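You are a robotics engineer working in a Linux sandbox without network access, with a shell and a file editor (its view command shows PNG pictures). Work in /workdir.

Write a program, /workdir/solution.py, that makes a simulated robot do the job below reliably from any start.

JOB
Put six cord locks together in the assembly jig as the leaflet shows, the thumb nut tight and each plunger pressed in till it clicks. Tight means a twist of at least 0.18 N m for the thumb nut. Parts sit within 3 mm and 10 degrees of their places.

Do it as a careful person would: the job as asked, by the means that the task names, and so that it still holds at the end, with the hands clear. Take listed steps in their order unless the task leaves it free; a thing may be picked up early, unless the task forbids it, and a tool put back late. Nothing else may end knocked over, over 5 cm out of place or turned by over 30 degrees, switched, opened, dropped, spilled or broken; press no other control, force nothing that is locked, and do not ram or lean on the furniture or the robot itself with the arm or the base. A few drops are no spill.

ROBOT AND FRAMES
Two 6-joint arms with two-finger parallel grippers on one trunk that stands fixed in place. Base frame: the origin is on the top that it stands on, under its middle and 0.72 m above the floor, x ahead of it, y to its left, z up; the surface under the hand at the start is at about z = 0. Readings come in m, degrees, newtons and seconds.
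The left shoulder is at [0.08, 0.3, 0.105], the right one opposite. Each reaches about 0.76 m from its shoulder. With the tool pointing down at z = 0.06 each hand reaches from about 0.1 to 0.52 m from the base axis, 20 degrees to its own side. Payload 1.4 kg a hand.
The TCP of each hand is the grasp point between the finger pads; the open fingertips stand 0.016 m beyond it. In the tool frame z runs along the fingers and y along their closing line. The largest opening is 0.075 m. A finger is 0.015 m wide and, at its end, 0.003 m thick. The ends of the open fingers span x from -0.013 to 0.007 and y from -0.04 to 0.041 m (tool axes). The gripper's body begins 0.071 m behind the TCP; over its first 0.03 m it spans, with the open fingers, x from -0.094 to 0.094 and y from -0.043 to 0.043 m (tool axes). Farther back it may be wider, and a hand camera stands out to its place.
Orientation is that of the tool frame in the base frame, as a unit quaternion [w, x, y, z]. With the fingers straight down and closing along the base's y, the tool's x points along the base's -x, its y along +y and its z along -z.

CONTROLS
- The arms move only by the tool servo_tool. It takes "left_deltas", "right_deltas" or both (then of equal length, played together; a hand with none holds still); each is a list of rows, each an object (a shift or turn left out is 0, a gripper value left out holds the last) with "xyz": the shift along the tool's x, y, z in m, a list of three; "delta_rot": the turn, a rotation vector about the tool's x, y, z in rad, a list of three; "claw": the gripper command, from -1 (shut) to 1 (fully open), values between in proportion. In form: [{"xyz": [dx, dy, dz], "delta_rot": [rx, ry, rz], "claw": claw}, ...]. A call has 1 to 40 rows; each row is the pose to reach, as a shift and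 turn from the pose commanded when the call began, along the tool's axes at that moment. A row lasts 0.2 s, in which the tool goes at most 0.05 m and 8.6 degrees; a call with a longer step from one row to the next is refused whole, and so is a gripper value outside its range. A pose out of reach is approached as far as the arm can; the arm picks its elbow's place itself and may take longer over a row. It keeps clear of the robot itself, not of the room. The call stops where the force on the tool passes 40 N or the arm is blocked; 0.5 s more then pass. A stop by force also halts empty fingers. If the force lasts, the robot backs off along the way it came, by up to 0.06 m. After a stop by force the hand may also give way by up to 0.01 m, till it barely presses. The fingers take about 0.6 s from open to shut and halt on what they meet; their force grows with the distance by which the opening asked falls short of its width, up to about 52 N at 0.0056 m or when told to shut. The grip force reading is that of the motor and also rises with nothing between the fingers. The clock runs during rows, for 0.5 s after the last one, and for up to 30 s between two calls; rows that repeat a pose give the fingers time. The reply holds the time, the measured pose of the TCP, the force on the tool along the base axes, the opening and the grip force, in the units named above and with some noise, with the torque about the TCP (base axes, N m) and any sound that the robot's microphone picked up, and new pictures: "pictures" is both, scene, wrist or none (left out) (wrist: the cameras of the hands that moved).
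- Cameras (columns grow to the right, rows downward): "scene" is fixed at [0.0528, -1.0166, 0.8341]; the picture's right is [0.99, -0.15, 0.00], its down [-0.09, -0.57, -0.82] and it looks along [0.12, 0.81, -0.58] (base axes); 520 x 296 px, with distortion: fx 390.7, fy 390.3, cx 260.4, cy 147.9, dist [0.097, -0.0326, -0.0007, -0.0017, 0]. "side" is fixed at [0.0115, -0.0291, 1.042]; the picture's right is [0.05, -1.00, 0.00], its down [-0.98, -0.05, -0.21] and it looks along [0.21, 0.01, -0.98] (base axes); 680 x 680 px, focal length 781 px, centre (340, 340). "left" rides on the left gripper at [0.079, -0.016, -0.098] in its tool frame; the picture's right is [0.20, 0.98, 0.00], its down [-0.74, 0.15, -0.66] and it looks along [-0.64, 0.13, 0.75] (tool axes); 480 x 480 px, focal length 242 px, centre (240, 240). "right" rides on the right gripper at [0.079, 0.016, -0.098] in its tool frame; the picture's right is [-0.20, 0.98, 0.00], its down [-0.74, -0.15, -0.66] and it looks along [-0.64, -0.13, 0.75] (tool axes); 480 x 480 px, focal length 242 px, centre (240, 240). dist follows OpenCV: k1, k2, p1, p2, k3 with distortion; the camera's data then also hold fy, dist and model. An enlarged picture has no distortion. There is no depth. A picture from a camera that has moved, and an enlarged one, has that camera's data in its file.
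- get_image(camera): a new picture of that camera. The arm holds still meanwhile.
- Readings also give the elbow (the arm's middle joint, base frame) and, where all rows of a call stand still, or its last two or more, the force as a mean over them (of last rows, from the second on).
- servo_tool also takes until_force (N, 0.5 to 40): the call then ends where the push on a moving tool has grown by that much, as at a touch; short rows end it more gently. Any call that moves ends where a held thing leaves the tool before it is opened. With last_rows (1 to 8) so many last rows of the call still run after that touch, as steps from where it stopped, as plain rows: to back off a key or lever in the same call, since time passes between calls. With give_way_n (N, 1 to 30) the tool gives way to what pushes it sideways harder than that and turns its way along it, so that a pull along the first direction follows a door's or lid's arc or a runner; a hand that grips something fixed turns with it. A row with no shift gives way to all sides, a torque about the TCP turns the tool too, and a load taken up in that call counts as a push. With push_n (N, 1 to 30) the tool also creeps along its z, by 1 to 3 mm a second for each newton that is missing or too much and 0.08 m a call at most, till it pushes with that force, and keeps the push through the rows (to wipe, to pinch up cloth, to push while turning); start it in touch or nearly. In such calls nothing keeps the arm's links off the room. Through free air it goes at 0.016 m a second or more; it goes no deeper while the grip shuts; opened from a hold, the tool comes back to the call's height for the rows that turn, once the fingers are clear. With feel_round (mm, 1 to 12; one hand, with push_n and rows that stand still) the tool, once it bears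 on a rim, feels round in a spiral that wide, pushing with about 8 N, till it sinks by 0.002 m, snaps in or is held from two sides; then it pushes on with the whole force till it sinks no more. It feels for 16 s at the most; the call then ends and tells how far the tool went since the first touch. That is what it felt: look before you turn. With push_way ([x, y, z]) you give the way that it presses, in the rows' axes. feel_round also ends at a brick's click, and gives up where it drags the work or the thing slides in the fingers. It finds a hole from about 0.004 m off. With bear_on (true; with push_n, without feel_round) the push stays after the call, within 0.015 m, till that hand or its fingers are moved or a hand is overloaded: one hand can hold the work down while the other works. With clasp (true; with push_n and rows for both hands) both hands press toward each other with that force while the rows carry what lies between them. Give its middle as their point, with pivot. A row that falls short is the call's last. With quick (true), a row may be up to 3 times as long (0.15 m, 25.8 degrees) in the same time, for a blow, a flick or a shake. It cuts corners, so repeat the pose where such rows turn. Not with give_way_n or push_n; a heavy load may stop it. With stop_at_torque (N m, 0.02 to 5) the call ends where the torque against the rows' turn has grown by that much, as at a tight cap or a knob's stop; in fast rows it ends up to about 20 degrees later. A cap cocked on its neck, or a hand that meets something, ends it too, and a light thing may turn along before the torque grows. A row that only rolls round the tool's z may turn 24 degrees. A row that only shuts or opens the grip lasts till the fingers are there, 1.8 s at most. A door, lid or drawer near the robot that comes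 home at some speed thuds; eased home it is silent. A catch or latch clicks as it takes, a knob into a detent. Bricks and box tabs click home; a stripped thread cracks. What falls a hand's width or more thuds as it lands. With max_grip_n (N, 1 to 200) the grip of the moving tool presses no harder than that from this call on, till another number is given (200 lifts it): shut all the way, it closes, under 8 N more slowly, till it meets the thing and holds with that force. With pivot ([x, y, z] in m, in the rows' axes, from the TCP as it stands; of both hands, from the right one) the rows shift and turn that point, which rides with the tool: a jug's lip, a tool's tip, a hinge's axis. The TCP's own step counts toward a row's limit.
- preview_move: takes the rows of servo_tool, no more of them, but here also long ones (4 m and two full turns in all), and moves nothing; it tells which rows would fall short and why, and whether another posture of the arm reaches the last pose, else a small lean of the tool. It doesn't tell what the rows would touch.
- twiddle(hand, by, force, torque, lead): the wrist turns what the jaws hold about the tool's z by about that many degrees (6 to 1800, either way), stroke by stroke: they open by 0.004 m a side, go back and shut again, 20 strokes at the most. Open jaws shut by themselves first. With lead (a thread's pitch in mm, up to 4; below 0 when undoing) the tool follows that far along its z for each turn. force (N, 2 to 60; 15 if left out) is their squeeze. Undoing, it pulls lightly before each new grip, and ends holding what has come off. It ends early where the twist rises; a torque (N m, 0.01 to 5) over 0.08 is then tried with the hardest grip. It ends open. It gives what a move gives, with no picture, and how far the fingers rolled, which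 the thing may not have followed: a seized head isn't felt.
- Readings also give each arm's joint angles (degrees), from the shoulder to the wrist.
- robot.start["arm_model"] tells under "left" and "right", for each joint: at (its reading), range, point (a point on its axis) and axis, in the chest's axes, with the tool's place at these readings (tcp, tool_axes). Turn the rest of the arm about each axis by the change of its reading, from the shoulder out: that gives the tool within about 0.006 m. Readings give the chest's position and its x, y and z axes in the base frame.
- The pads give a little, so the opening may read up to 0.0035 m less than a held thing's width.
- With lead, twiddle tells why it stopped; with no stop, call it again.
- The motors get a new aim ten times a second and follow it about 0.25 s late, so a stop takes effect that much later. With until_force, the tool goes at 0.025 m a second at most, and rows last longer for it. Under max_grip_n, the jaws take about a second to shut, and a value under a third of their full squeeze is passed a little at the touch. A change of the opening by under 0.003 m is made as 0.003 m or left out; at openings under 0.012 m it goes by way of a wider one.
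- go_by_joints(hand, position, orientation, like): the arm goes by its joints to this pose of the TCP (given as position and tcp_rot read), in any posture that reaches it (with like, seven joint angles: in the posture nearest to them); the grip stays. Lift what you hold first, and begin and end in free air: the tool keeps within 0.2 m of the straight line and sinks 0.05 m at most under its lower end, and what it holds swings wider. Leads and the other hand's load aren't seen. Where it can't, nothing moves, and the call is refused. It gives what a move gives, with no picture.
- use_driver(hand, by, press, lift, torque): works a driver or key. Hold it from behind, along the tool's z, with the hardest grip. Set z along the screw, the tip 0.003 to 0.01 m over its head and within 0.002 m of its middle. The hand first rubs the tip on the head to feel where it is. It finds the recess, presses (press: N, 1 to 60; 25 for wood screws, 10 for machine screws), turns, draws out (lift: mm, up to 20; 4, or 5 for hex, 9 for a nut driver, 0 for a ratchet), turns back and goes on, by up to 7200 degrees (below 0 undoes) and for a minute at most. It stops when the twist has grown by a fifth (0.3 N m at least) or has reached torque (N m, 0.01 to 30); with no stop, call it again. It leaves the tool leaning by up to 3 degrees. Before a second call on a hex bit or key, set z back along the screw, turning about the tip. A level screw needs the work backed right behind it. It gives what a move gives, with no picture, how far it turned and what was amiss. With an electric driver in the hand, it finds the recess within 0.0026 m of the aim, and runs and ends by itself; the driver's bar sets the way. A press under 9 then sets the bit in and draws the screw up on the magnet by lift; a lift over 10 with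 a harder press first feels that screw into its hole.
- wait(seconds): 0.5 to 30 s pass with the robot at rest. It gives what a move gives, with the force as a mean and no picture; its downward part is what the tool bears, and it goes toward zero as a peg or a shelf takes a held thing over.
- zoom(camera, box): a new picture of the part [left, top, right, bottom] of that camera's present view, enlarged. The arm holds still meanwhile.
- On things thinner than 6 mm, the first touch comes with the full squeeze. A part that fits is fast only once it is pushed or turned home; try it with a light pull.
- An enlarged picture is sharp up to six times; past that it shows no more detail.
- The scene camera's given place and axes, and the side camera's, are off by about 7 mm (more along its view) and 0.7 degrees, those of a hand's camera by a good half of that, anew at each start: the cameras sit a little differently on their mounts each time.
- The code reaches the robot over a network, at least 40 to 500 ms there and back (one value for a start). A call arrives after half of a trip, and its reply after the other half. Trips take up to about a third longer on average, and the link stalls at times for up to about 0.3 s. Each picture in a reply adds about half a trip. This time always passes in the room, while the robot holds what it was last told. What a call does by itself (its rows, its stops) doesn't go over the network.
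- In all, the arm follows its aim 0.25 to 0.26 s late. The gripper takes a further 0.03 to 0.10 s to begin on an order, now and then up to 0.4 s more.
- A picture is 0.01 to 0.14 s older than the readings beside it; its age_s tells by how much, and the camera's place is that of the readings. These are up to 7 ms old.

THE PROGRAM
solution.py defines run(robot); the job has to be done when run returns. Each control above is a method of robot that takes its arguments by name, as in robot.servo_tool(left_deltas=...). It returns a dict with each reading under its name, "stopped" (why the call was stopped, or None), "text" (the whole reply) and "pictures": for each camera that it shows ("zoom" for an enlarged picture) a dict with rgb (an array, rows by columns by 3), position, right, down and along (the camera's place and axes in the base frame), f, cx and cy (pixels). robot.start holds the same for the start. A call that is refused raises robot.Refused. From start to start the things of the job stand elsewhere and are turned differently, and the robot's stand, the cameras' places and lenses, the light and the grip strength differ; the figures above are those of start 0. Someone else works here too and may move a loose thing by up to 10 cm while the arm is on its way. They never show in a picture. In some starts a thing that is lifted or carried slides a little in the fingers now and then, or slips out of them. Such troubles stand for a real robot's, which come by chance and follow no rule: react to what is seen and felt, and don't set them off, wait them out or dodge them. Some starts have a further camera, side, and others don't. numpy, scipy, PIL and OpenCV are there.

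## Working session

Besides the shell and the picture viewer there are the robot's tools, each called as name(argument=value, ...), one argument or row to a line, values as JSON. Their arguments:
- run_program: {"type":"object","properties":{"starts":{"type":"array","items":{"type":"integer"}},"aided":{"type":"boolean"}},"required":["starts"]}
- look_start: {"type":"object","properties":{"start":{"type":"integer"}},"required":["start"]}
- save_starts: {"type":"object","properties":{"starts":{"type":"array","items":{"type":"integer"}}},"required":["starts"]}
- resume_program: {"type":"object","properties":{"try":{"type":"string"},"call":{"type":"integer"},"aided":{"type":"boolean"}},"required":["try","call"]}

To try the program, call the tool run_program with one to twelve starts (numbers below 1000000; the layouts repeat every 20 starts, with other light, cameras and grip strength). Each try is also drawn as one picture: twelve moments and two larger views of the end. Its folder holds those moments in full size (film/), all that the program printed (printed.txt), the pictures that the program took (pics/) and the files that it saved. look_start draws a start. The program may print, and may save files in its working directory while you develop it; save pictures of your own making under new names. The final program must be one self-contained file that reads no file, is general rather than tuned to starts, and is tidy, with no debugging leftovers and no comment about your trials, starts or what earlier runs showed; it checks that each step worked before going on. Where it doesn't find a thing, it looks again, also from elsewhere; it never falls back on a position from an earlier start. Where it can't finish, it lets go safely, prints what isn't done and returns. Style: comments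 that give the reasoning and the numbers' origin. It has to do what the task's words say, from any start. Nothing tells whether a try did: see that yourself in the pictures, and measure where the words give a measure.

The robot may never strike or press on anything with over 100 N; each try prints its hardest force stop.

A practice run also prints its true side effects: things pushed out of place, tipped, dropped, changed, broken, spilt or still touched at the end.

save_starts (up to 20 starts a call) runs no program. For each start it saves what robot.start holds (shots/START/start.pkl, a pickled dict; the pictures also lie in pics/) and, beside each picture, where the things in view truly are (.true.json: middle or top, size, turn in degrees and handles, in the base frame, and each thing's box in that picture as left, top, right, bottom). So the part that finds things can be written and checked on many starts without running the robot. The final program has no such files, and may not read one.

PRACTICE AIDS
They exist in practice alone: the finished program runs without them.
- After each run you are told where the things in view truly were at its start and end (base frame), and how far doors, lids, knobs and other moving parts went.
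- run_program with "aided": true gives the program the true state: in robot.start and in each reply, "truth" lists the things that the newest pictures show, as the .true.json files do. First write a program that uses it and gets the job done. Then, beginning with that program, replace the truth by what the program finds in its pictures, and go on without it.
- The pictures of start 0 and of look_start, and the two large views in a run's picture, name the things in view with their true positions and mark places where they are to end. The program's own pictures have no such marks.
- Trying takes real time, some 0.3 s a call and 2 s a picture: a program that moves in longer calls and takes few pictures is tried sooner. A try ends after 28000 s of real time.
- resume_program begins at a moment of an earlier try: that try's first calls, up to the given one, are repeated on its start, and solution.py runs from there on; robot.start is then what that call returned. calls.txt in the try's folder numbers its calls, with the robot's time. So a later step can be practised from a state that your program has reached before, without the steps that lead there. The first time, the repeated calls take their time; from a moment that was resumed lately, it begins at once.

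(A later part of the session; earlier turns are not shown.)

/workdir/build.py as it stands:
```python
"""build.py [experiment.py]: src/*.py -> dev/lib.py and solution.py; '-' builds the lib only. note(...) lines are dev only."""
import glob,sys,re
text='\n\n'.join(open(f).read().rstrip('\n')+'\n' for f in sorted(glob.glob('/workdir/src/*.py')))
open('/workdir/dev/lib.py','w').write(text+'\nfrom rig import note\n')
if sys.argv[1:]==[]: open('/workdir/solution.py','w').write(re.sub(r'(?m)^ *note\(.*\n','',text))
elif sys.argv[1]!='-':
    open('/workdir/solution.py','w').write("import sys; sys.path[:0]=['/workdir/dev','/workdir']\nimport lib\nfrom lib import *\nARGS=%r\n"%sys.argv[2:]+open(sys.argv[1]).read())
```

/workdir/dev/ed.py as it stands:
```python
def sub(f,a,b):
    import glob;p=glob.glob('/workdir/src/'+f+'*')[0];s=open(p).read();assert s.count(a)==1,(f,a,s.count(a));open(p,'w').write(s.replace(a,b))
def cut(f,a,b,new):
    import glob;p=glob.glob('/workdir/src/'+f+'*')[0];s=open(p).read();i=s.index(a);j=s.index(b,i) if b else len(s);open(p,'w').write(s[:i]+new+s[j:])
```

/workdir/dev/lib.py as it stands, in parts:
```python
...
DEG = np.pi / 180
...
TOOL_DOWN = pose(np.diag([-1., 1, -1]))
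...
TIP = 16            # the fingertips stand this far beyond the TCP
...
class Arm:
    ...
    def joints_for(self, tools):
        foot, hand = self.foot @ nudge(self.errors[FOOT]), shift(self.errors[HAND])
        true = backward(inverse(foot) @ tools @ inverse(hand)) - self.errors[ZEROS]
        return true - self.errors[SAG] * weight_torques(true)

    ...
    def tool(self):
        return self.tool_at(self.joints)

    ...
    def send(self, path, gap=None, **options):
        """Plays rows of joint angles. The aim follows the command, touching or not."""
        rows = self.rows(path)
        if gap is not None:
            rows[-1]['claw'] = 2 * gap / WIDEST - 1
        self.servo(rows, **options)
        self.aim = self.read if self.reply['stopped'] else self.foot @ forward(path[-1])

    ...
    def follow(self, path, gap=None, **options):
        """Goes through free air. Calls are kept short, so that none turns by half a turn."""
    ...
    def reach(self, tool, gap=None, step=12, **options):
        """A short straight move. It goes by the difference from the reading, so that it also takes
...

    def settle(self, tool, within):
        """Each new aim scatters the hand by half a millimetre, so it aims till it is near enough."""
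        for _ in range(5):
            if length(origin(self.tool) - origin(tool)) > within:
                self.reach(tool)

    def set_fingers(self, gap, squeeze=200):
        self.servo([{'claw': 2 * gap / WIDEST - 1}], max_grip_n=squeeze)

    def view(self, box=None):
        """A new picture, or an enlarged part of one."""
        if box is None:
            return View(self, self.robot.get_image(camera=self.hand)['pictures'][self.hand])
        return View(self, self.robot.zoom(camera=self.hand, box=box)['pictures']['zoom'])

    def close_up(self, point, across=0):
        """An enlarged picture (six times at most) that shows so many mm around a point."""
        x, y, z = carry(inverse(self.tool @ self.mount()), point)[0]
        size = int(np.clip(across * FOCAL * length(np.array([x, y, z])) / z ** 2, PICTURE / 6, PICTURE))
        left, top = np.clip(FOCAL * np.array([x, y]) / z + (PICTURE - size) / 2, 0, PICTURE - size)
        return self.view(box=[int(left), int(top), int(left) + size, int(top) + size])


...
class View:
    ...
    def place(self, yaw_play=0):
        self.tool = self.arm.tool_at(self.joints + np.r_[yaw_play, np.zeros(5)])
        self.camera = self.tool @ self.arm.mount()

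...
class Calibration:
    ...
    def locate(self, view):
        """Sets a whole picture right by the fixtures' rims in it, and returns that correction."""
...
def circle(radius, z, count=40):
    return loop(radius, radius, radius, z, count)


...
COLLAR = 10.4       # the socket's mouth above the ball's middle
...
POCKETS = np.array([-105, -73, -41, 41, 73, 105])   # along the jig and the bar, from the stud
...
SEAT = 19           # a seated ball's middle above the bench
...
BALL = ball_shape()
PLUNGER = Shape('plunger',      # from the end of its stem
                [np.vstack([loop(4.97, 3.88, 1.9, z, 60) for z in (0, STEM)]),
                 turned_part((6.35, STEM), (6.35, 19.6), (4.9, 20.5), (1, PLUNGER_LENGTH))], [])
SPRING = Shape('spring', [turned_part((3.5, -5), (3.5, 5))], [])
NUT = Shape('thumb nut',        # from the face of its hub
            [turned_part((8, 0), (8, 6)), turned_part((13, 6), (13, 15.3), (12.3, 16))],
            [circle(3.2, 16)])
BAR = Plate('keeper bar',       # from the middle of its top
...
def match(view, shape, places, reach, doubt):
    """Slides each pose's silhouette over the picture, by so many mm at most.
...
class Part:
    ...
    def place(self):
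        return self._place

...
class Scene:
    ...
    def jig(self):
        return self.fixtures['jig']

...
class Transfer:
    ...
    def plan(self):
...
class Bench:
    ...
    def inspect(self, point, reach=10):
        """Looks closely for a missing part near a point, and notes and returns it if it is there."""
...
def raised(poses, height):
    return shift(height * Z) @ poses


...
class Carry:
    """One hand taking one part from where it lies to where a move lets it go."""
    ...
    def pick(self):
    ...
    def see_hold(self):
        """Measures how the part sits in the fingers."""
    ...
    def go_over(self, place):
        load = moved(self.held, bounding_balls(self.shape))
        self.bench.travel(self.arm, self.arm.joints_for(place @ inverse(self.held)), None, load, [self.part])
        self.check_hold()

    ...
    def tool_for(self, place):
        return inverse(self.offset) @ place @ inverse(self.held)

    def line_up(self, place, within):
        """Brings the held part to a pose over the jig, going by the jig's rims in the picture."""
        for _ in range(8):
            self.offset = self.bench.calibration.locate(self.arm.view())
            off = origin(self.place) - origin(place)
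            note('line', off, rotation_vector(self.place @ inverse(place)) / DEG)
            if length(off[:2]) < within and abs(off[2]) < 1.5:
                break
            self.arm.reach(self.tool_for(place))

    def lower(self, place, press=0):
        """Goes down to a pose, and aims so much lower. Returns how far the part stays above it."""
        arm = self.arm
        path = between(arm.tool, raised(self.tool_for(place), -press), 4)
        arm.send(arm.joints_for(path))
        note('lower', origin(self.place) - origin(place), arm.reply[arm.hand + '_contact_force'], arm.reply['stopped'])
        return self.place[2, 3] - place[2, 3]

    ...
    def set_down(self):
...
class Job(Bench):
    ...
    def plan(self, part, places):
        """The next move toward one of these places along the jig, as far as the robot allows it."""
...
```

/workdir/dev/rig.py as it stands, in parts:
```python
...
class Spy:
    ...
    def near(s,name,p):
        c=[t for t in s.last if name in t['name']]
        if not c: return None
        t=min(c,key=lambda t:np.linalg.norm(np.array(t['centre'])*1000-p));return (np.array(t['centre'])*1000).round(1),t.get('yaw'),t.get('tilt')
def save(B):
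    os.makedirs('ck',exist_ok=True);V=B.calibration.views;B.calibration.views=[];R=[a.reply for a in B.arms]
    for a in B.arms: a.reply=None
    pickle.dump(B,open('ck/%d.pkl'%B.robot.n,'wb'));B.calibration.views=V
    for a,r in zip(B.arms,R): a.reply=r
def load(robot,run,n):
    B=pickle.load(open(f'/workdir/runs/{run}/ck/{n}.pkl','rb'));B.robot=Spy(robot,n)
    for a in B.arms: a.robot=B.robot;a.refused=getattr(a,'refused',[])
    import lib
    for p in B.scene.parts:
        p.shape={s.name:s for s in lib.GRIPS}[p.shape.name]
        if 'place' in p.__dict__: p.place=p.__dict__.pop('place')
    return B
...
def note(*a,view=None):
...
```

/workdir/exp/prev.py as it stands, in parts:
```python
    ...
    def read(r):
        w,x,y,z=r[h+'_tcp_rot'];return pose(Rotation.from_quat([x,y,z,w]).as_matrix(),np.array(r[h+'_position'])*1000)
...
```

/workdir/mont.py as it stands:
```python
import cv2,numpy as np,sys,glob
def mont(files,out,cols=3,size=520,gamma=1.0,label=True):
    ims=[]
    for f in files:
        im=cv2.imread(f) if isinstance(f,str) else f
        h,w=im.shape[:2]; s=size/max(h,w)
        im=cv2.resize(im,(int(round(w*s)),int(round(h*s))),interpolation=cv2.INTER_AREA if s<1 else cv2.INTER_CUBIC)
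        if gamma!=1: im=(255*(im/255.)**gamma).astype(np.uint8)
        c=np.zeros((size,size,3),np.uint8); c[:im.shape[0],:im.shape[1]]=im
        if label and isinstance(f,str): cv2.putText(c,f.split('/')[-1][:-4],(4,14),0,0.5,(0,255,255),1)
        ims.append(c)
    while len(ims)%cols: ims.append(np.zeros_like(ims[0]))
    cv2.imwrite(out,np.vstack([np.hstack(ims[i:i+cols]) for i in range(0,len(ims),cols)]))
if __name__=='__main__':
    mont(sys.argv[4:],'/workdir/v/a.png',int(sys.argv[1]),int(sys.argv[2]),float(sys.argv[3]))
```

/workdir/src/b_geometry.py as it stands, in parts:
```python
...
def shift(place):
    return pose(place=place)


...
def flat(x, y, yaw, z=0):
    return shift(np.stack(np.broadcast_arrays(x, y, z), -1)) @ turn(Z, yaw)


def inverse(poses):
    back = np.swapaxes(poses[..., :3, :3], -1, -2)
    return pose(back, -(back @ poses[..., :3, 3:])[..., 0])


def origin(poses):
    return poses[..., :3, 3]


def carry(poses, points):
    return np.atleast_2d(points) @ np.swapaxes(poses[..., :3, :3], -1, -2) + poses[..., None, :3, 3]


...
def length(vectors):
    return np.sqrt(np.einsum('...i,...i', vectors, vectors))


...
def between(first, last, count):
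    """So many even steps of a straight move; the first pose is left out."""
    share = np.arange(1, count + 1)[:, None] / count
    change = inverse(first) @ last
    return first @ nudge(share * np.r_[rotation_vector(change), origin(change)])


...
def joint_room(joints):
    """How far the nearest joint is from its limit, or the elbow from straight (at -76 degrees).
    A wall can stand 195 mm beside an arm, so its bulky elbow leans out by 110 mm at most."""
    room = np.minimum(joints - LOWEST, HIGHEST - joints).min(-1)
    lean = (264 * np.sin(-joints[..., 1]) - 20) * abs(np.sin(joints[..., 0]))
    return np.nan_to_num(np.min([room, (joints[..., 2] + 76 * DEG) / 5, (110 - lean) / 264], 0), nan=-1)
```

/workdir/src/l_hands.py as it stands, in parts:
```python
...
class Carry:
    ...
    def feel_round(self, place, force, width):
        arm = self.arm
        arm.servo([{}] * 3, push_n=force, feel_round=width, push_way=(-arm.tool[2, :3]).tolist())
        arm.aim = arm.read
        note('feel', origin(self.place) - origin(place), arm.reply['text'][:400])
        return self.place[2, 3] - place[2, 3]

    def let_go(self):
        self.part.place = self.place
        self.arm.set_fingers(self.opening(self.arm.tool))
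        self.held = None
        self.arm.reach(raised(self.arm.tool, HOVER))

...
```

resume_program(
  try="017_start120",
  call=360,
  aided=true,
)

```text
start 120: the program ran to its end; ended at 814 s after 245 calls; force stops 0; side effects: lock nut is still touched; picture: runs/023_start120/film.png
truly, at the start (base frame, m): keeper bar middle [0.39, 0.098, 0.006], turned -90.0 degrees; cord lock ball middle [0.442, 0.092, 0.01], turned -42.0 degrees; small spring middle [0.445, 0.021, 0.005], turned -56.0 degrees; cord lock ball middle [0.205, 0.182, 0.01], turned 73.0 degrees; small spring middle [0.33, 0.102, 0.01], turned -83.0 degrees; cord lock ball middle [0.233, 0.309, 0.01], turned 35.0 degrees; small spring middle [0.467, -0.262, 0.005], turned -94.0 degrees; cord lock ball middle [0.191, 0.134, 0.009], turned 77.0 degrees; small spring middle [0.154, 0.041, 0.005], turned -142.0 degrees; cord lock ball middle [0.337, -0.031, 0.01], turned -153.0 degrees; small spring middle [0.172, -0.201, 0.005], turned -19.0 degrees; cord lock ball middle [0.394, -0.177, 0.01], turned -115.0 degrees; small spring middle [0.255, -0.165, 0.005], turned 121.0 degrees; thumb nut middle [0.242, -0.21, 0.008], turned 103.0 degrees; loose plunger middle [0.148, 0.219, 0.006], turned -16.0 degrees; loose plunger middle [0.264, -0.024, 0.006], turned 167.0 degrees
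truly, at the end (base frame, m): keeper bar middle [0.22, -0.027, 0.024], turned -90.0 degrees; cord lock ball middle [0.22, -0.1, 0.019], turned -90.0 degrees; small spring middle [0.445, 0.021, 0.005], turned -56.0 degrees; cord lock ball middle [0.22, 0.078, 0.019], turned 91.0 degrees; cord lock ball middle [0.22, 0.046, 0.019], turned -89.0 degrees; small spring middle [0.467, -0.262, 0.005], turned -94.0 degrees; cord lock ball middle [0.22, 0.014, 0.019], turned 91.0 degrees; small spring middle [0.154, 0.041, 0.005], turned -142.0 degrees; cord lock ball middle [0.22, -0.068, 0.019], turned -91.0 degrees; small spring middle [0.172, -0.201, 0.005], turned -19.0 degrees; cord lock ball middle [0.22, -0.132, 0.019], turned -92.0 degrees; small spring middle [0.255, -0.165, 0.005], turned 121.0 degrees; thumb nut middle [0.22, -0.027, 0.044], turned -9.0 degrees; loose plunger middle [0.148, 0.219, 0.006], turned -16.0 degrees; loose plunger middle [0.264, -0.024, 0.006], turned 167.0 degrees; loose plunger middle [0.419, -0.069, 0.006], turned 51.0 degrees
8]
481 true (array([220.,  14.,  19.]), 91.0, 0) [216.61  15.29  19.5 ] 76.92
483 move ball [448.96 122.24  10.2 ] 14.07 left False [0. 0. 1.]
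486 track 0.71 0.65 [-0.71 -0.08 -0.15]
488 track 0.65 0.57 [-0.84 -1.23 -0.01]
490 track 0.65 0.61 [-0.49  0.42 -0.19]
495 hold 17.30 0.99 [-1.12 -0.05  0.24] [0.09 0.27 0.03]
498 hold 17.30 0.76 [-0.03  0.02  0.  ] [ 0.08  1.25 -0.33]
505 move ball [271.02 131.83  10.2 ] 4.13 left True [-0.  0.  1.]
507 track 0.87 0.88 [-0.61 -1.45 -0.1 ]
509 track 0.85 0.87 [0.02 0.22 0.01]
515 hold 17.30 0.89 [-1.35  0.24 -0.13] [-0.06  0.95 -0.34]
518 hold 17.30 0.80 [ 0.01  0.08 -0.  ] [-0.61 -0.02  0.33]
530 lower [1.38 0.12 1.39] [1.7, -3.9, 0.3] None
533 track 0.73 0.71 [-1.82  1.   -0.1 ]
533 true (array([ 220., -100.,   19.]), -90.0, 0) [216.71 -98.71  19.5 ] 123.61
533 move keeper bar [386.  100.    5.5] 3.63 left True [0. 0. 1.]
535 track 1 1.00 [ 1.36 -1.04 -0.24]
537 track 1 1.00 [-0.88 -1.06 -0.28]
539 track 1 1.00 [-0.33 -0.59 -0.37]
541 track 1 1.00 [ 0.36  0.09 -0.07]
546 hold 35.90 1.00 [ 0.61  0.12 -1.68] [-0.3  -0.09 -0.11]
548 hold 35.90 0.99 [0.03 0.06 0.26] [0.47 0.01 0.03]
565 lower [ 0.15  0.2  -0.06] [3.2, -7.2, 4.9] None
568 track 1 0.99 [-0.38 -0.34 -0.16]
568 true (array([220., -27.,  24.]), -90.0, 0)
568 move thumb nut [ 239.22 -207.57    8.  ] 2.75 right True [0. 0. 1.]
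571 track 0.94 0.66 [ 0.05 -0.28 -0.02]
573 track 0.93 0.65 [-0.2   0.51  0.03]
578 hold 25.10 0.67 [ 1.46 -0.06  0.1 ] [ 0.46  0.7  -0.  ]
580 hold 25.10 0.73 [-0.05  0.05 -0.  ] [-0.23 -1.14 -0.  ]
597 lower [ 0.15  0.34 -2.06] [1.3, 0.6, 1.2] None
598 tw [219.54 -29.63  38.47] [  52.13    6.01   22.33  -28.76   -0.88 -117.38] ['clock: 776.5', 'fingers rolled: 133.0', 'strokes: 5', 'stopped: the arm has no room for the strokes']
599 nut (array([220., -28.,  44.]), -43.0, 0)
600 tw [223.45 -42.57  33.22] [  50.87    5.73   23.59  -28.39   -2.17 -117.38] ['clock: 809.3', 'fingers rolled: 2.0', 'strokes: 2', 'stopped: the grip shut on nothing']
601 nut (array([220., -27.,  44.]), -9.0, 1)
602 tw [223.45 -42.57  33.22] [  50.87    5.73   23.59  -28.39   -2.17 -117.38] ['clock: 811.6', 'fingers rolled: 0.0', 'strokes: 0', 'stopped: the jaws are shut, and hold nothing']
603 nut (array([220., -27.,  44.]), -9.0, 1)
604 tw [223.45 -42.57  33.22] [  50.87    5.73   23.59  -28.39   -2.17 -117.38] ['clock: 813.9', 'fingers rolled: 0.0', 'strokes: 0', 'stopped: the jaws are shut, and hold nothing']
605 nut (array([220., -27.,  44.]), -9.0, 1)
```

```bash
cd /workdir/runs/023_start120; awk '$1<482' log.txt | grep -v -e ' line' -e down | cut -c1-110; awk '$1>548 && $2=="line"' log.txt| cut -c1-32 | paste -sd' '; sed -n '/^59[78]/p' replies.txt | grep -o 'right_position.*right_elbow' ; cd v;  python3 /workdir/mont.py 4 380 .8 0488*.jpg 0546*.jpg 0548*.jpg 0568*.jpg 0578*.jpg 0580*.jpg 0599*.jpg 0601*.jpg
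```

```text
362 move ball [188.3  135.46   9.  ] 23.97 right False [0. 1. 0.]
364 move ball [188.3  135.46   9.  ] 31.29 right False [0. 1. 0.]
370 track 0.77 0.94 [-2.05  0.94  0.12]
373 track 0.73 0.93 [-0.75  0.11  0.03]
376 track 0.74 0.91 [ 0.33  0.06 -0.02]
379 track 0.74 0.94 [-0.08 -0.12 -0.  ]
382 track 0.74 0.93 [-0.27 -0.05  0.01]
398 hold 20.50 0.65 [ 0.12 -0.2   0.02] [-0.24 -0.77  0.5 ]
402 hold 20.50 0.68 [-0.08 -0.04 -0.01] [ 0.19 -0.72  0.07]
416 move ball [140.38   1.2    9.  ] 17.55 left False [0. 1. 0.]
424 track 0.60 0.74 [ 1.31 -1.06  0.66]
427 track 0.62 0.75 [ 1.04  0.84 -0.01]
441 hold 20.50 0.95 [-0.71  0.09 -0.02] [ 0.35  0.16 -0.18]
445 hold 20.50 0.94 [0.04 0.02 0.03] [-0.31  0.34  0.12]
455 move ball [122.43 119.81  10.2 ] 3.05 left True [-0.  0.  1.]
457 track 0.86 0.90 [-0.58 -0.46 -0.  ]
459 track 0.84 0.92 [ 0.21  0.25 -0.  ]
461 track 0.84 0.92 [0.83 0.23 0.03]
463 track 0.85 0.94 [-0.27  0.15 -0.02]
468 hold 17.30 0.67 [-0.52  0.46 -0.06] [-0.69  1.1  -0.87]
470 hold 17.30 0.65 [-0.09  0.04 -0.01] [-0.34 -0.59 -0.43]
478 lower [0.28 0.11 1.53] [0.6, -0.2, 1.8] None
481 track 0.77 0.64 [-0.88  0.84 -0.08]
481 true (array([220.,  14.,  19.]), 91.0, 0) [216.61  15.29  19.5 ] 76.92
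549 line [ 1.43  0.09 14.41] [-0 551 line [ 0.65  0.31 -0.48] [ 0 553 line [-0.74 -0.16 -0.32] [ 0 555 line [-0.74 -0.15 -0.31] [ 0 557 line [-0.85 -0.19 -0.4 ] [ 0 559 line [-0.89  0.86 -1.5 ] [ 0 561 line [ 0.62 -1.59  0.76] [-0 563 line [-0.25  0.37 -0.05] [ 0 581 line [ 0.41 -1.05 10.83] [ 1 583 line [-0.11 -0.89  1.59] [0. 585 line [-0.33  0.93 -1.87] [-0 587 line [-0.25  1.26 -0.9 ] [-0 589 line [-0.71  0.22  0.54] [-0 591 line [-0.   -0.63  1.22] [-0 593 line [-0.61 -0.17  1.11] [0. 595 line [-0.   -1.21 -0.75] [-0
right_position: [0.2236, -0.0221, 0.0663] | right_tcp_rot: [-0.007, 0.714, -0.7, 0.009] | right_contact_force: [1.3, 0.6, 1.2] | right_wrist_torque: [0.0, -0.02, -0.03] | right_finger_gap: 0.0251 | right_gripper_force: 18.6 | right_joint angles: [63.8, 20.0, 0.0, 94.4, 65.1, 91.3, -27.5] | right_elbow
right_position: [0.2238, -0.0299, 0.0634] | right_tcp_rot: [0.008, 0.539, 0.842, 0.003] | right_contact_force: [-0.3, 2.7, 0.3] | right_wrist_torque: [-0.12, -0.05, 0.0] | right_finger_gap: 0.0251 | right_gripper_force: 13.2 | right_joint angles: [52.2, 6.0, 0.0, 112.3, 61.3, 90.9, 117.5] | right_elbow
```

View /workdir/v/a.png

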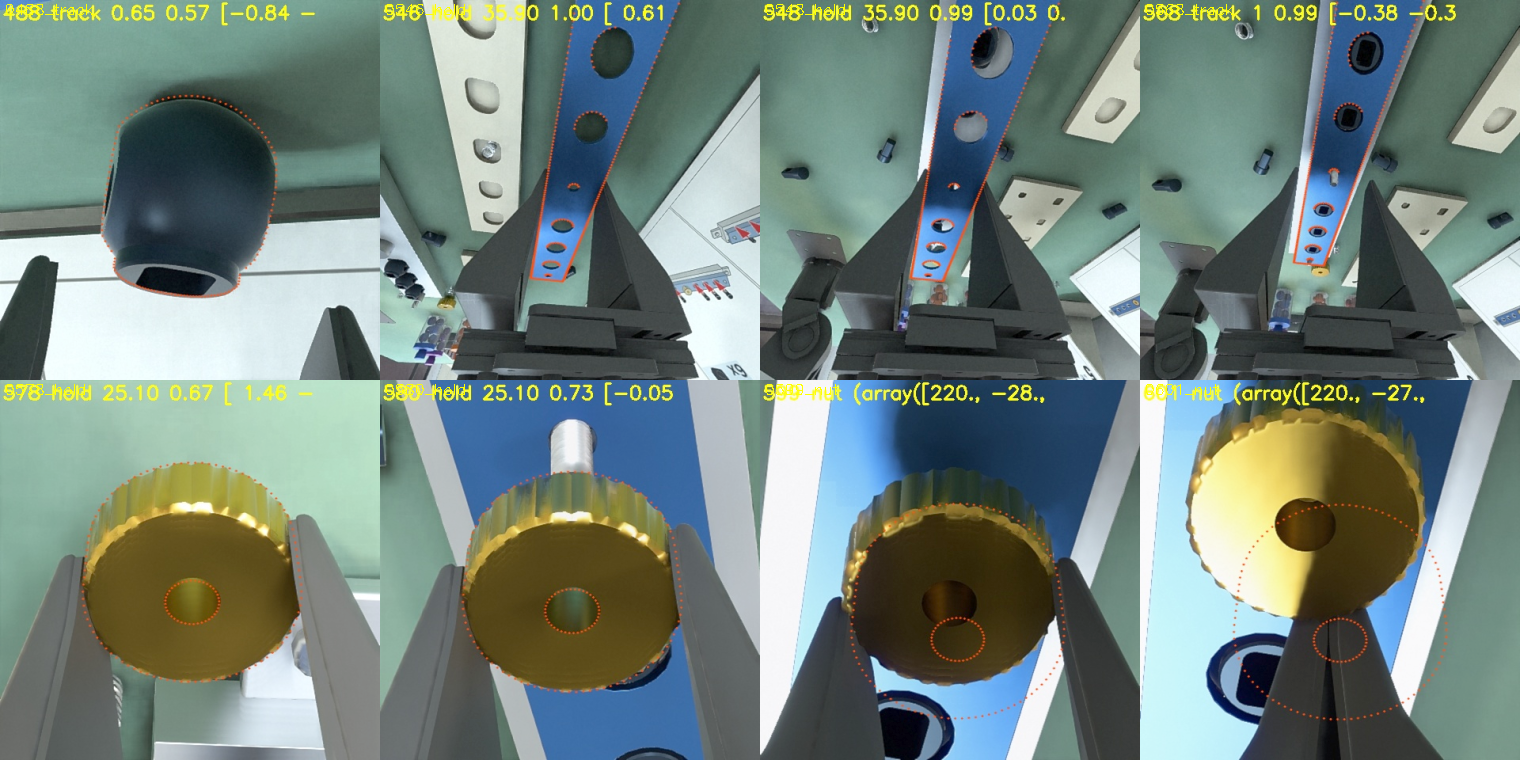

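```bash
cd /workdir && python3 - <<'E'
import sys;sys.path.insert(0,'dev')
from ed import *
cut('d_','    def settle','    def set_fingers','''    def close_in(self, tool, attempt):
        """Each new aim scatters the hand by half a millimetre, so later corrections go part way."""
        self.reach(between(self.tool, tool, min(attempt + 1, 2))[0])

    def settle(self, tool, within):
        for attempt in range(5):
            if length(origin(self.tool) - origin(tool)) > within:
                self.close_in(tool, attempt)

''')
sub('l_','''        for _ in range(8):
            self.offset''','''        for attempt in range(8):
            self.offset''')
sub('l_','self.arm.reach(self.tool_for(place))','self.arm.close_in(self.tool_for(place), max(attempt - 1, 0))')
sub('g_','[circle(3.2, 16)]','[circle(3, 16)]')
E
cat > exp/e2.py <<'E'
from rig import *
def fetch(B,p,ys):
    for _ in range(4):
        m=B.plan(p,ys);C=Carry(B,p,m);C.pick()
        if m.last: return C,m,p
        C.set_down();B.scene.parts.remove(p);p=B.inspect(p.middle)
def extra(a): return [l for l in a.reply['text'].split('\n') if not re.match(r'(left|right)_|chest|clock',l)]
def run(robot):
    B=load(robot,'023_start120',568);S=B.scene;R=B.robot;t0=time.time()
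    try:
      C,m,p=fetch(B,[p for p in S.parts if p.shape is NUT][0],[0])
      C.go_over(raised(m.release,15));C.see_hold();C.line_up(raised(m.release,5),.5);C.lower(raised(m.release,-5),3);a=C.arm
      z=C.place[2,3];grip=(a.tool@TIPP)[2,3]-z
      for k in range(18):
        a.set_fingers(36)
        T=S.jig@flat(0,0,np.arange(270,-91,-7.5)*DEG,z+grip+TIP)@TOOL_DOWN;J=a.joints_for(T);ok=joint_room(J)>8*DEG;J=J[ok]
        i=np.argmin(abs(J[:,5]-a.joints[5]));a.aim=a.read;a.follow(J[i::-1]);a.reach(T[ok][0]);a.set_fingers(0,8)
        for piece in np.array_split(J[1:],2):
            a.send(piece,stop_at_torque=.12);note('tw',k,origin(a.tool)-origin(T[0]),a.reply[a.hand+'_wrist_torque'][2],a.reply['stopped'])
            if a.reply['stopped']: break
        a.view();note('nut',R.near('nut',p.middle));z=max(z-len(J)*7.5/360,30)
        if a.reply['stopped']: break
      a.set_fingers(36);a.aim=a.read;i=np.argmin(abs(J[:,5]-a.joints[5]));a.follow(J[i::-1]);a.follow(J[1:8]);a.reach(T[ok][7]);a.set_fingers(0,25)
      for k in range(14):
        a.send(np.linspace(J[7],J[11],16)[k+1][None]);tq=a.reply[a.hand+'_wrist_torque'][2];a.view();note('tight',a.joints[5]/DEG,tq,R.near('nut',p.middle)[1],extra(a))
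        if abs(tq)>.4: break
      a.set_fingers(36);a.aim=a.read;a.reach(raised(a.tool,25));p.place=S.jig@shift(30*Z);p.fitted=True;save(B)
    finally: print(''.join(l for l in open('log.txt') if l.split()[1] in ('tight','lower')))
TIPP=shift(TIP*Z)
E
python3 build.py exp/e2.py
```

```text
(no output)
```

resume_program(
  try="023_start120",
  call=568,
  aided=true,
)

```text
start 120: the program ran to its end; ended at 965 s after 136 calls; force stops 0; side effects: none; picture: runs/024_start120/film.png
truly, at the start (base frame, m): keeper bar middle [0.39, 0.098, 0.006], turned -90.0 degrees; cord lock ball middle [0.442, 0.092, 0.01], turned -42.0 degrees; small spring middle [0.445, 0.021, 0.005], turned -56.0 degrees; cord lock ball middle [0.205, 0.182, 0.01], turned 73.0 degrees; small spring middle [0.33, 0.102, 0.01], turned -83.0 degrees; cord lock ball middle [0.233, 0.309, 0.01], turned 35.0 degrees; small spring middle [0.467, -0.262, 0.005], turned -94.0 degrees; cord lock ball middle [0.191, 0.134, 0.009], turned 77.0 degrees; small spring middle [0.154, 0.041, 0.005], turned -142.0 degrees; cord lock ball middle [0.337, -0.031, 0.01], turned -153.0 degrees; small spring middle [0.172, -0.201, 0.005], turned -19.0 degrees; cord lock ball middle [0.394, -0.177, 0.01], turned -115.0 degrees; small spring middle [0.255, -0.165, 0.005], turned 121.0 degrees; thumb nut middle [0.242, -0.21, 0.008], turned 103.0 degrees; loose plunger middle [0.148, 0.219, 0.006], turned -16.0 degrees; loose plunger middle [0.264, -0.024, 0.006], turned 167.0 degrees
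truly, at the end (base frame, m): keeper bar middle [0.22, -0.027, 0.024], turned -90.0 degrees; cord lock ball middle [0.22, -0.1, 0.019], turned -90.0 degrees; small spring middle [0.445, 0.021, 0.005], turned -56.0 degrees; cord lock ball middle [0.22, 0.078, 0.019], turned 91.0 degrees; cord lock ball middle [0.22, 0.046, 0.019], turned -89.0 degrees; small spring middle [0.467, -0.262, 0.005], turned -94.0 degrees; cord lock ball middle [0.22, 0.014, 0.019], turned 91.0 degrees; small spring middle [0.154, 0.041, 0.005], turned -142.0 degrees; cord lock ball middle [0.22, -0.068, 0.019], turned -91.0 degrees; small spring middle [0.172, -0.201, 0.005], turned -19.0 degrees; cord lock ball middle [0.22, -0.132, 0.019], turned -92.0 degrees; small spring middle [0.255, -0.165, 0.005], turned 121.0 degrees; thumb nut middle [0.22, -0.027, 0.038], turned 88.0 degrees; loose plunger middle [0.148, 0.219, 0.006], turned -16.0 degrees; loose plunger middle [0.264, -0.024, 0.006], turned 167.0 degrees; loose plunger middle [0.419, -0.069, 0.006], turned 51.0 degrees
583 lower [-0.09 -0.15 -1.01] [1.9, 4.8, 8.8] None
676 tight 54.09 0.13 93.00 ["right joints allow a turn about the tool's z of: [180.0, -60.0]"]
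678 tight 52.09 0.08 93.00 ["right joints allow a turn about the tool's z of: [180.0, -60.0]"]
680 tight 50.02 0.10 93.00 ["right joints allow a turn about the tool's z of: [180.0, -70.0]"]
682 tight 47.93 0.10 93.00 ["right joints allow a turn about the tool's z of: [170.0, -70.0]"]
684 tight 46.57 0.12 93.00 ["right joints allow a turn about the tool's z of: [170.0, -70.0]"]
686 tight 44.89 0.13 93.00 ["right joints allow a turn about the tool's z of: [170.0, -70.0]"]
688 tight 43.53 0.14 92.00 ["right joints allow a turn about the tool's z of: [170.0, -70.0]"]
690 tight 41.88 0.21 92.00 ["right joints allow a turn about the tool's z of: [170.0, -70.0]"]
692 tight 39.95 0.19 90.00 ["right joints allow a turn about the tool's z of: [160.0, -80.0]"]
694 tight 38.30 0.26 89.00 ["right joints allow a turn about the tool's z of: [160.0, -80.0]"]
696 tight 36.68 0.29 89.00 ["right joints allow a turn about the tool's z of: [160.0, -80.0]"]
698 tight 34.54 0.26 89.00 ["right joints allow a turn about the tool's z of: [160.0, -80.0]"]
700 tight 32.96 0.24 88.00 ["right joints allow a turn about the tool's z of: [160.0, -90.0]"]
702 tight 30.93 0.32 88.00 ["right joints allow a turn about the tool's z of: [150.0, -90.0]"]
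```

```bash
cd /workdir/runs/024*; grep -e ' tw' -e ' nut (' log.txt | sed 's/array//;s/None//' | cut -c1-130| paste - - - ; ls ck
```

```text
588 tw 0 [0.13 0.14 0.69] 0.06 	589 tw 0 [0.59 0.33 0.37] 0.07 	590 nut (([220., -28.,  43.]), -127.0, 0)
596 tw 1 [0.45 0.07 0.24] 0.07 	597 tw 1 [ 0.31  0.44 -0.09] 0.10 	598 nut (([220., -28.,  42.]), 10.0, 0)
604 tw 2 [0.24 0.81 0.14] 0.11 	605 tw 2 [ 0.62  0.53 -0.46] 0.10 	606 nut (([220., -27.,  42.]), 145.0, 0)
612 tw 3 [0.15 0.24 0.62] 0.07 	613 tw 3 [0.1  0.41 0.22] 0.05 	614 nut (([220., -28.,  41.]), -76.0, 0)
620 tw 4 [ 0.45  0.51 -0.25] 0.11 	621 tw 4 [ 1.12 -0.17 -0.83] 0.08 	622 nut (([220., -27.,  41.]), 61.0, 0)
628 tw 5 [ 0.45  1.   -0.3 ] 0.06 	629 tw 5 [ 0.93 -0.27 -0.91] 0.10 	630 nut (([220., -27.,  40.]), -157.0, 0)
636 tw 6 [ 0.15  0.41 -0.02] 0.11 	637 tw 6 [ 0.72  0.01 -0.44] 0.08 	638 nut (([220., -28.,  39.]), -19.0, 0)
644 tw 7 [ 0.97  1.21 -0.14] 0.10 	645 tw 7 [ 1.02 -0.1  -0.11] 0.05 	646 nut (([220., -28.,  39.]), 114.0, 0)
652 tw 8 [0.77 0.69 0.41] 0.07 	653 tw 8 [ 1.53 -0.09 -0.17] 0.07 	654 nut (([220., -27.,  38.]), -105.0, 0)
660 tw 9 [ 0.48 -0.17  0.07] 0.05 	661 tw 9 [ 0.64  0.14 -0.24] 0.13 	662 nut (([220., -27.,  38.]), 95.0, 0)
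668 tw 10 [-0.89 -0.03  0.12] 0.00 stopped in row 3 (right hand): the torque grew by the amount asked; the commanded pose is now t	669 nut (([220., -27.,  38.]), 93.0, 0)	
704.pkl
```

```bash
cd /workdir && python3 - <<'E'
s=open('exp/e2.py').read();s=s[:s.index('def run')]+'''def look_in(B,C,y,name):
    a=C.arm;c=B.calibration.locate(a.view());P=B.scene.jig@flat(0,y,90*DEG,SEAT);v=a.close_up(carry(P,COLLAR*Z)[0],40);v.camera=c@v.camera
    note('after',B.robot.near(name,origin(P)),view=(v,BALL,P))
def run(robot):
    B=load(robot,'024_start120',704);S=B.scene;R=B.robot;t0=time.time()
    try:
      for p,y in zip(sorted([p for p in S.parts if p.shape is SPRING],key=lambda p:p.middle[1]),POCKETS):
        C,m,p=fetch(B,p,[y]);C.go_over(raised(m.release,20));C.see_hold();C.line_up(raised(m.release,7),.4);C.lower(m.release);C.let_go();look_in(B,C,y,'spring');p.fitted=True;p.place=raised(p.place,-10);save(B)
      for p,y in zip(sorted([p for p in S.parts if p.shape is PLUNGER],key=lambda p:p.middle[1]),POCKETS):
        C,m,p=fetch(B,p,[y]);a=C.arm;C.go_over(raised(m.release,20));C.see_hold();C.line_up(raised(m.release,8.5),.4)
        if C.lower(m.release)>3: C.feel_round(m.release,8,2)
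        note('x',extra(a));C.let_go();look_in(B,C,y,'plunger');p.fitted=True;save(B)
        a.set_fingers(0,20);T=inverse(C.offset)@S.jig@flat(0,y,-90*DEG*a.side,TIP)@TOOL_DOWN;a.settle(raised(T,50),.8)
        for z in (42,38,35,32,29,26):
            a.send(a.joints_for(raised(T,z))[None]);note('press',z,origin(a.tool)-origin(T),a.reply[a.hand+'_contact_force'],extra(a))
            if 'click' in a.reply['text']: break
        a.send(a.joints_for(raised(T,52))[None],30);a.aim=a.read;look_in(B,C,y,'plunger');save(B)
    finally: print(time.time()-t0)
''';open('exp/e2.py','w').write(s)
E
sed -i "s/arm.reply\['text'\]\[:400\])/arm.reply[arm.hand + '_contact_force'])/" src/l_hands.py; python3 build.py exp/e2.py
```

```text
(no output)
```

resume_program(
  try="024_start120",
  call=704,
  aided=true,
)

```text
start 120: the program crashed; ended at 983 s after 1 calls; force stops 0; side effects: none; picture: runs/025_start120/film.png
truly, at the start (base frame, m): keeper bar middle [0.39, 0.098, 0.006], turned -90.0 degrees; cord lock ball middle [0.442, 0.092, 0.01], turned -42.0 degrees; small spring middle [0.445, 0.021, 0.005], turned -56.0 degrees; cord lock ball middle [0.205, 0.182, 0.01], turned 73.0 degrees; small spring middle [0.33, 0.102, 0.01], turned -83.0 degrees; cord lock ball middle [0.233, 0.309, 0.01], turned 35.0 degrees; small spring middle [0.467, -0.262, 0.005], turned -94.0 degrees; cord lock ball middle [0.191, 0.134, 0.009], turned 77.0 degrees; small spring middle [0.154, 0.041, 0.005], turned -142.0 degrees; cord lock ball middle [0.337, -0.031, 0.01], turned -153.0 degrees; small spring middle [0.172, -0.201, 0.005], turned -19.0 degrees; cord lock ball middle [0.394, -0.177, 0.01], turned -115.0 degrees; small spring middle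 [0.255, -0.165, 0.005], turned 121.0 degrees; thumb nut middle [0.242, -0.21, 0.008], turned 103.0 degrees; loose plunger middle [0.148, 0.219, 0.006], turned -16.0 degrees; loose plunger middle [0.264, -0.024, 0.006], turned 167.0 degrees
truly, at the end (base frame, m): keeper bar middle [0.22, -0.027, 0.024], turned -90.0 degrees; cord lock ball middle [0.22, -0.1, 0.019], turned -90.0 degrees; small spring middle [0.445, 0.021, 0.005], turned -56.0 degrees; cord lock ball middle [0.22, 0.078, 0.019], turned 91.0 degrees; small spring middle [0.33, 0.102, 0.01], turned -83.0 degrees; cord lock ball middle [0.22, 0.046, 0.019], turned -89.0 degrees; small spring middle [0.467, -0.262, 0.005], turned -94.0 degrees; cord lock ball middle [0.22, 0.014, 0.019], turned 91.0 degrees; small spring middle [0.154, 0.041, 0.005], turned -142.0 degrees; cord lock ball middle [0.22, -0.068, 0.019], turned -91.0 degrees; small spring middle [0.172, -0.201, 0.005], turned -19.0 degrees; cord lock ball middle [0.22, -0.132, 0.019], turned -92.0 degrees; small spring middle [0.255, -0.165, 0.005], turned 121.0 degrees; thumb nut middle [0.28, -0.094, 0.013], turned 128.0 degrees; loose plunger middle [0.264, -0.024, 0.006], turned 167.0 degrees; loose plunger middle [0.419, -0.069, 0.006], turned 51.0 degrees
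3.34554386138916
Traceback (most recent call last):
  File "solution.py", line 19, in run
    C,m,p=fetch(B,p,[y]);C.go_over(raised(m.release,20));C.see_hold();C.line_up(raised(m.release,7),.4);C.lower(m.release);C.let_go();look_in(B,C,y,'spring');p.fitted=True;p.place=raised(p.place,-10);save(B)
          ~~~~~^^^^^^^^^
  File "solution.py", line 8, in fetch
    m=B.plan(p,ys);C=Carry(B,p,m);C.pick()
                                  ~~~~~~^^
  File "/workdir/dev/lib.py", line 1595, in pick
    self.bench.travel(arm, arm.joints_for(raised(part.place @ grip, HOVER)), self.opening(part.place @ grip))
    ~~~~~~~~~~~~~~~~~^^^^^^^^^^^^^^^^^^^^^^^^^^^^^^^^^^^^^^^^^^^^^^^^^^^^^^^^^^^^^^^^^^^^^^^^^^^^^^^^^^^^^^^^
  File "/workdir/dev/lib.py", line 1438, in travel
    arm.follow(plan_way(self.scene, self.scene.solids(without), arm, joints, arm.gap, load), gap)
    ~~~~~~~~~~^^^^^^^^^^^^^^^^^^^^^^^^^^^^^^^^^^^^^^^^^^^^^^^^^^^^^^^^^^^^^^^^^^^^^^^^^^^^^^^^^^^
  File "/workdir/dev/lib.py", line 322, in follow
    raise Trouble(f"the {self.hand} arm didn't arrive: {self.reply['stopped']}")
lib.Trouble: the right arm didn't arrive: None
```

```bash
cd /workdir/runs/025*; grep -v -e ' line' -e ' track' -e ' down' log.txt | sed 's/array//;s/None//;s/  */ /g' | cut -c1-170; ls ck | paste -sd' '
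```

```text
704 move spring [ 464.98 -260.77 5. ] 18.78 right False [0. 0. 1.]
ls: cannot access 'ck': No such file or directory
```

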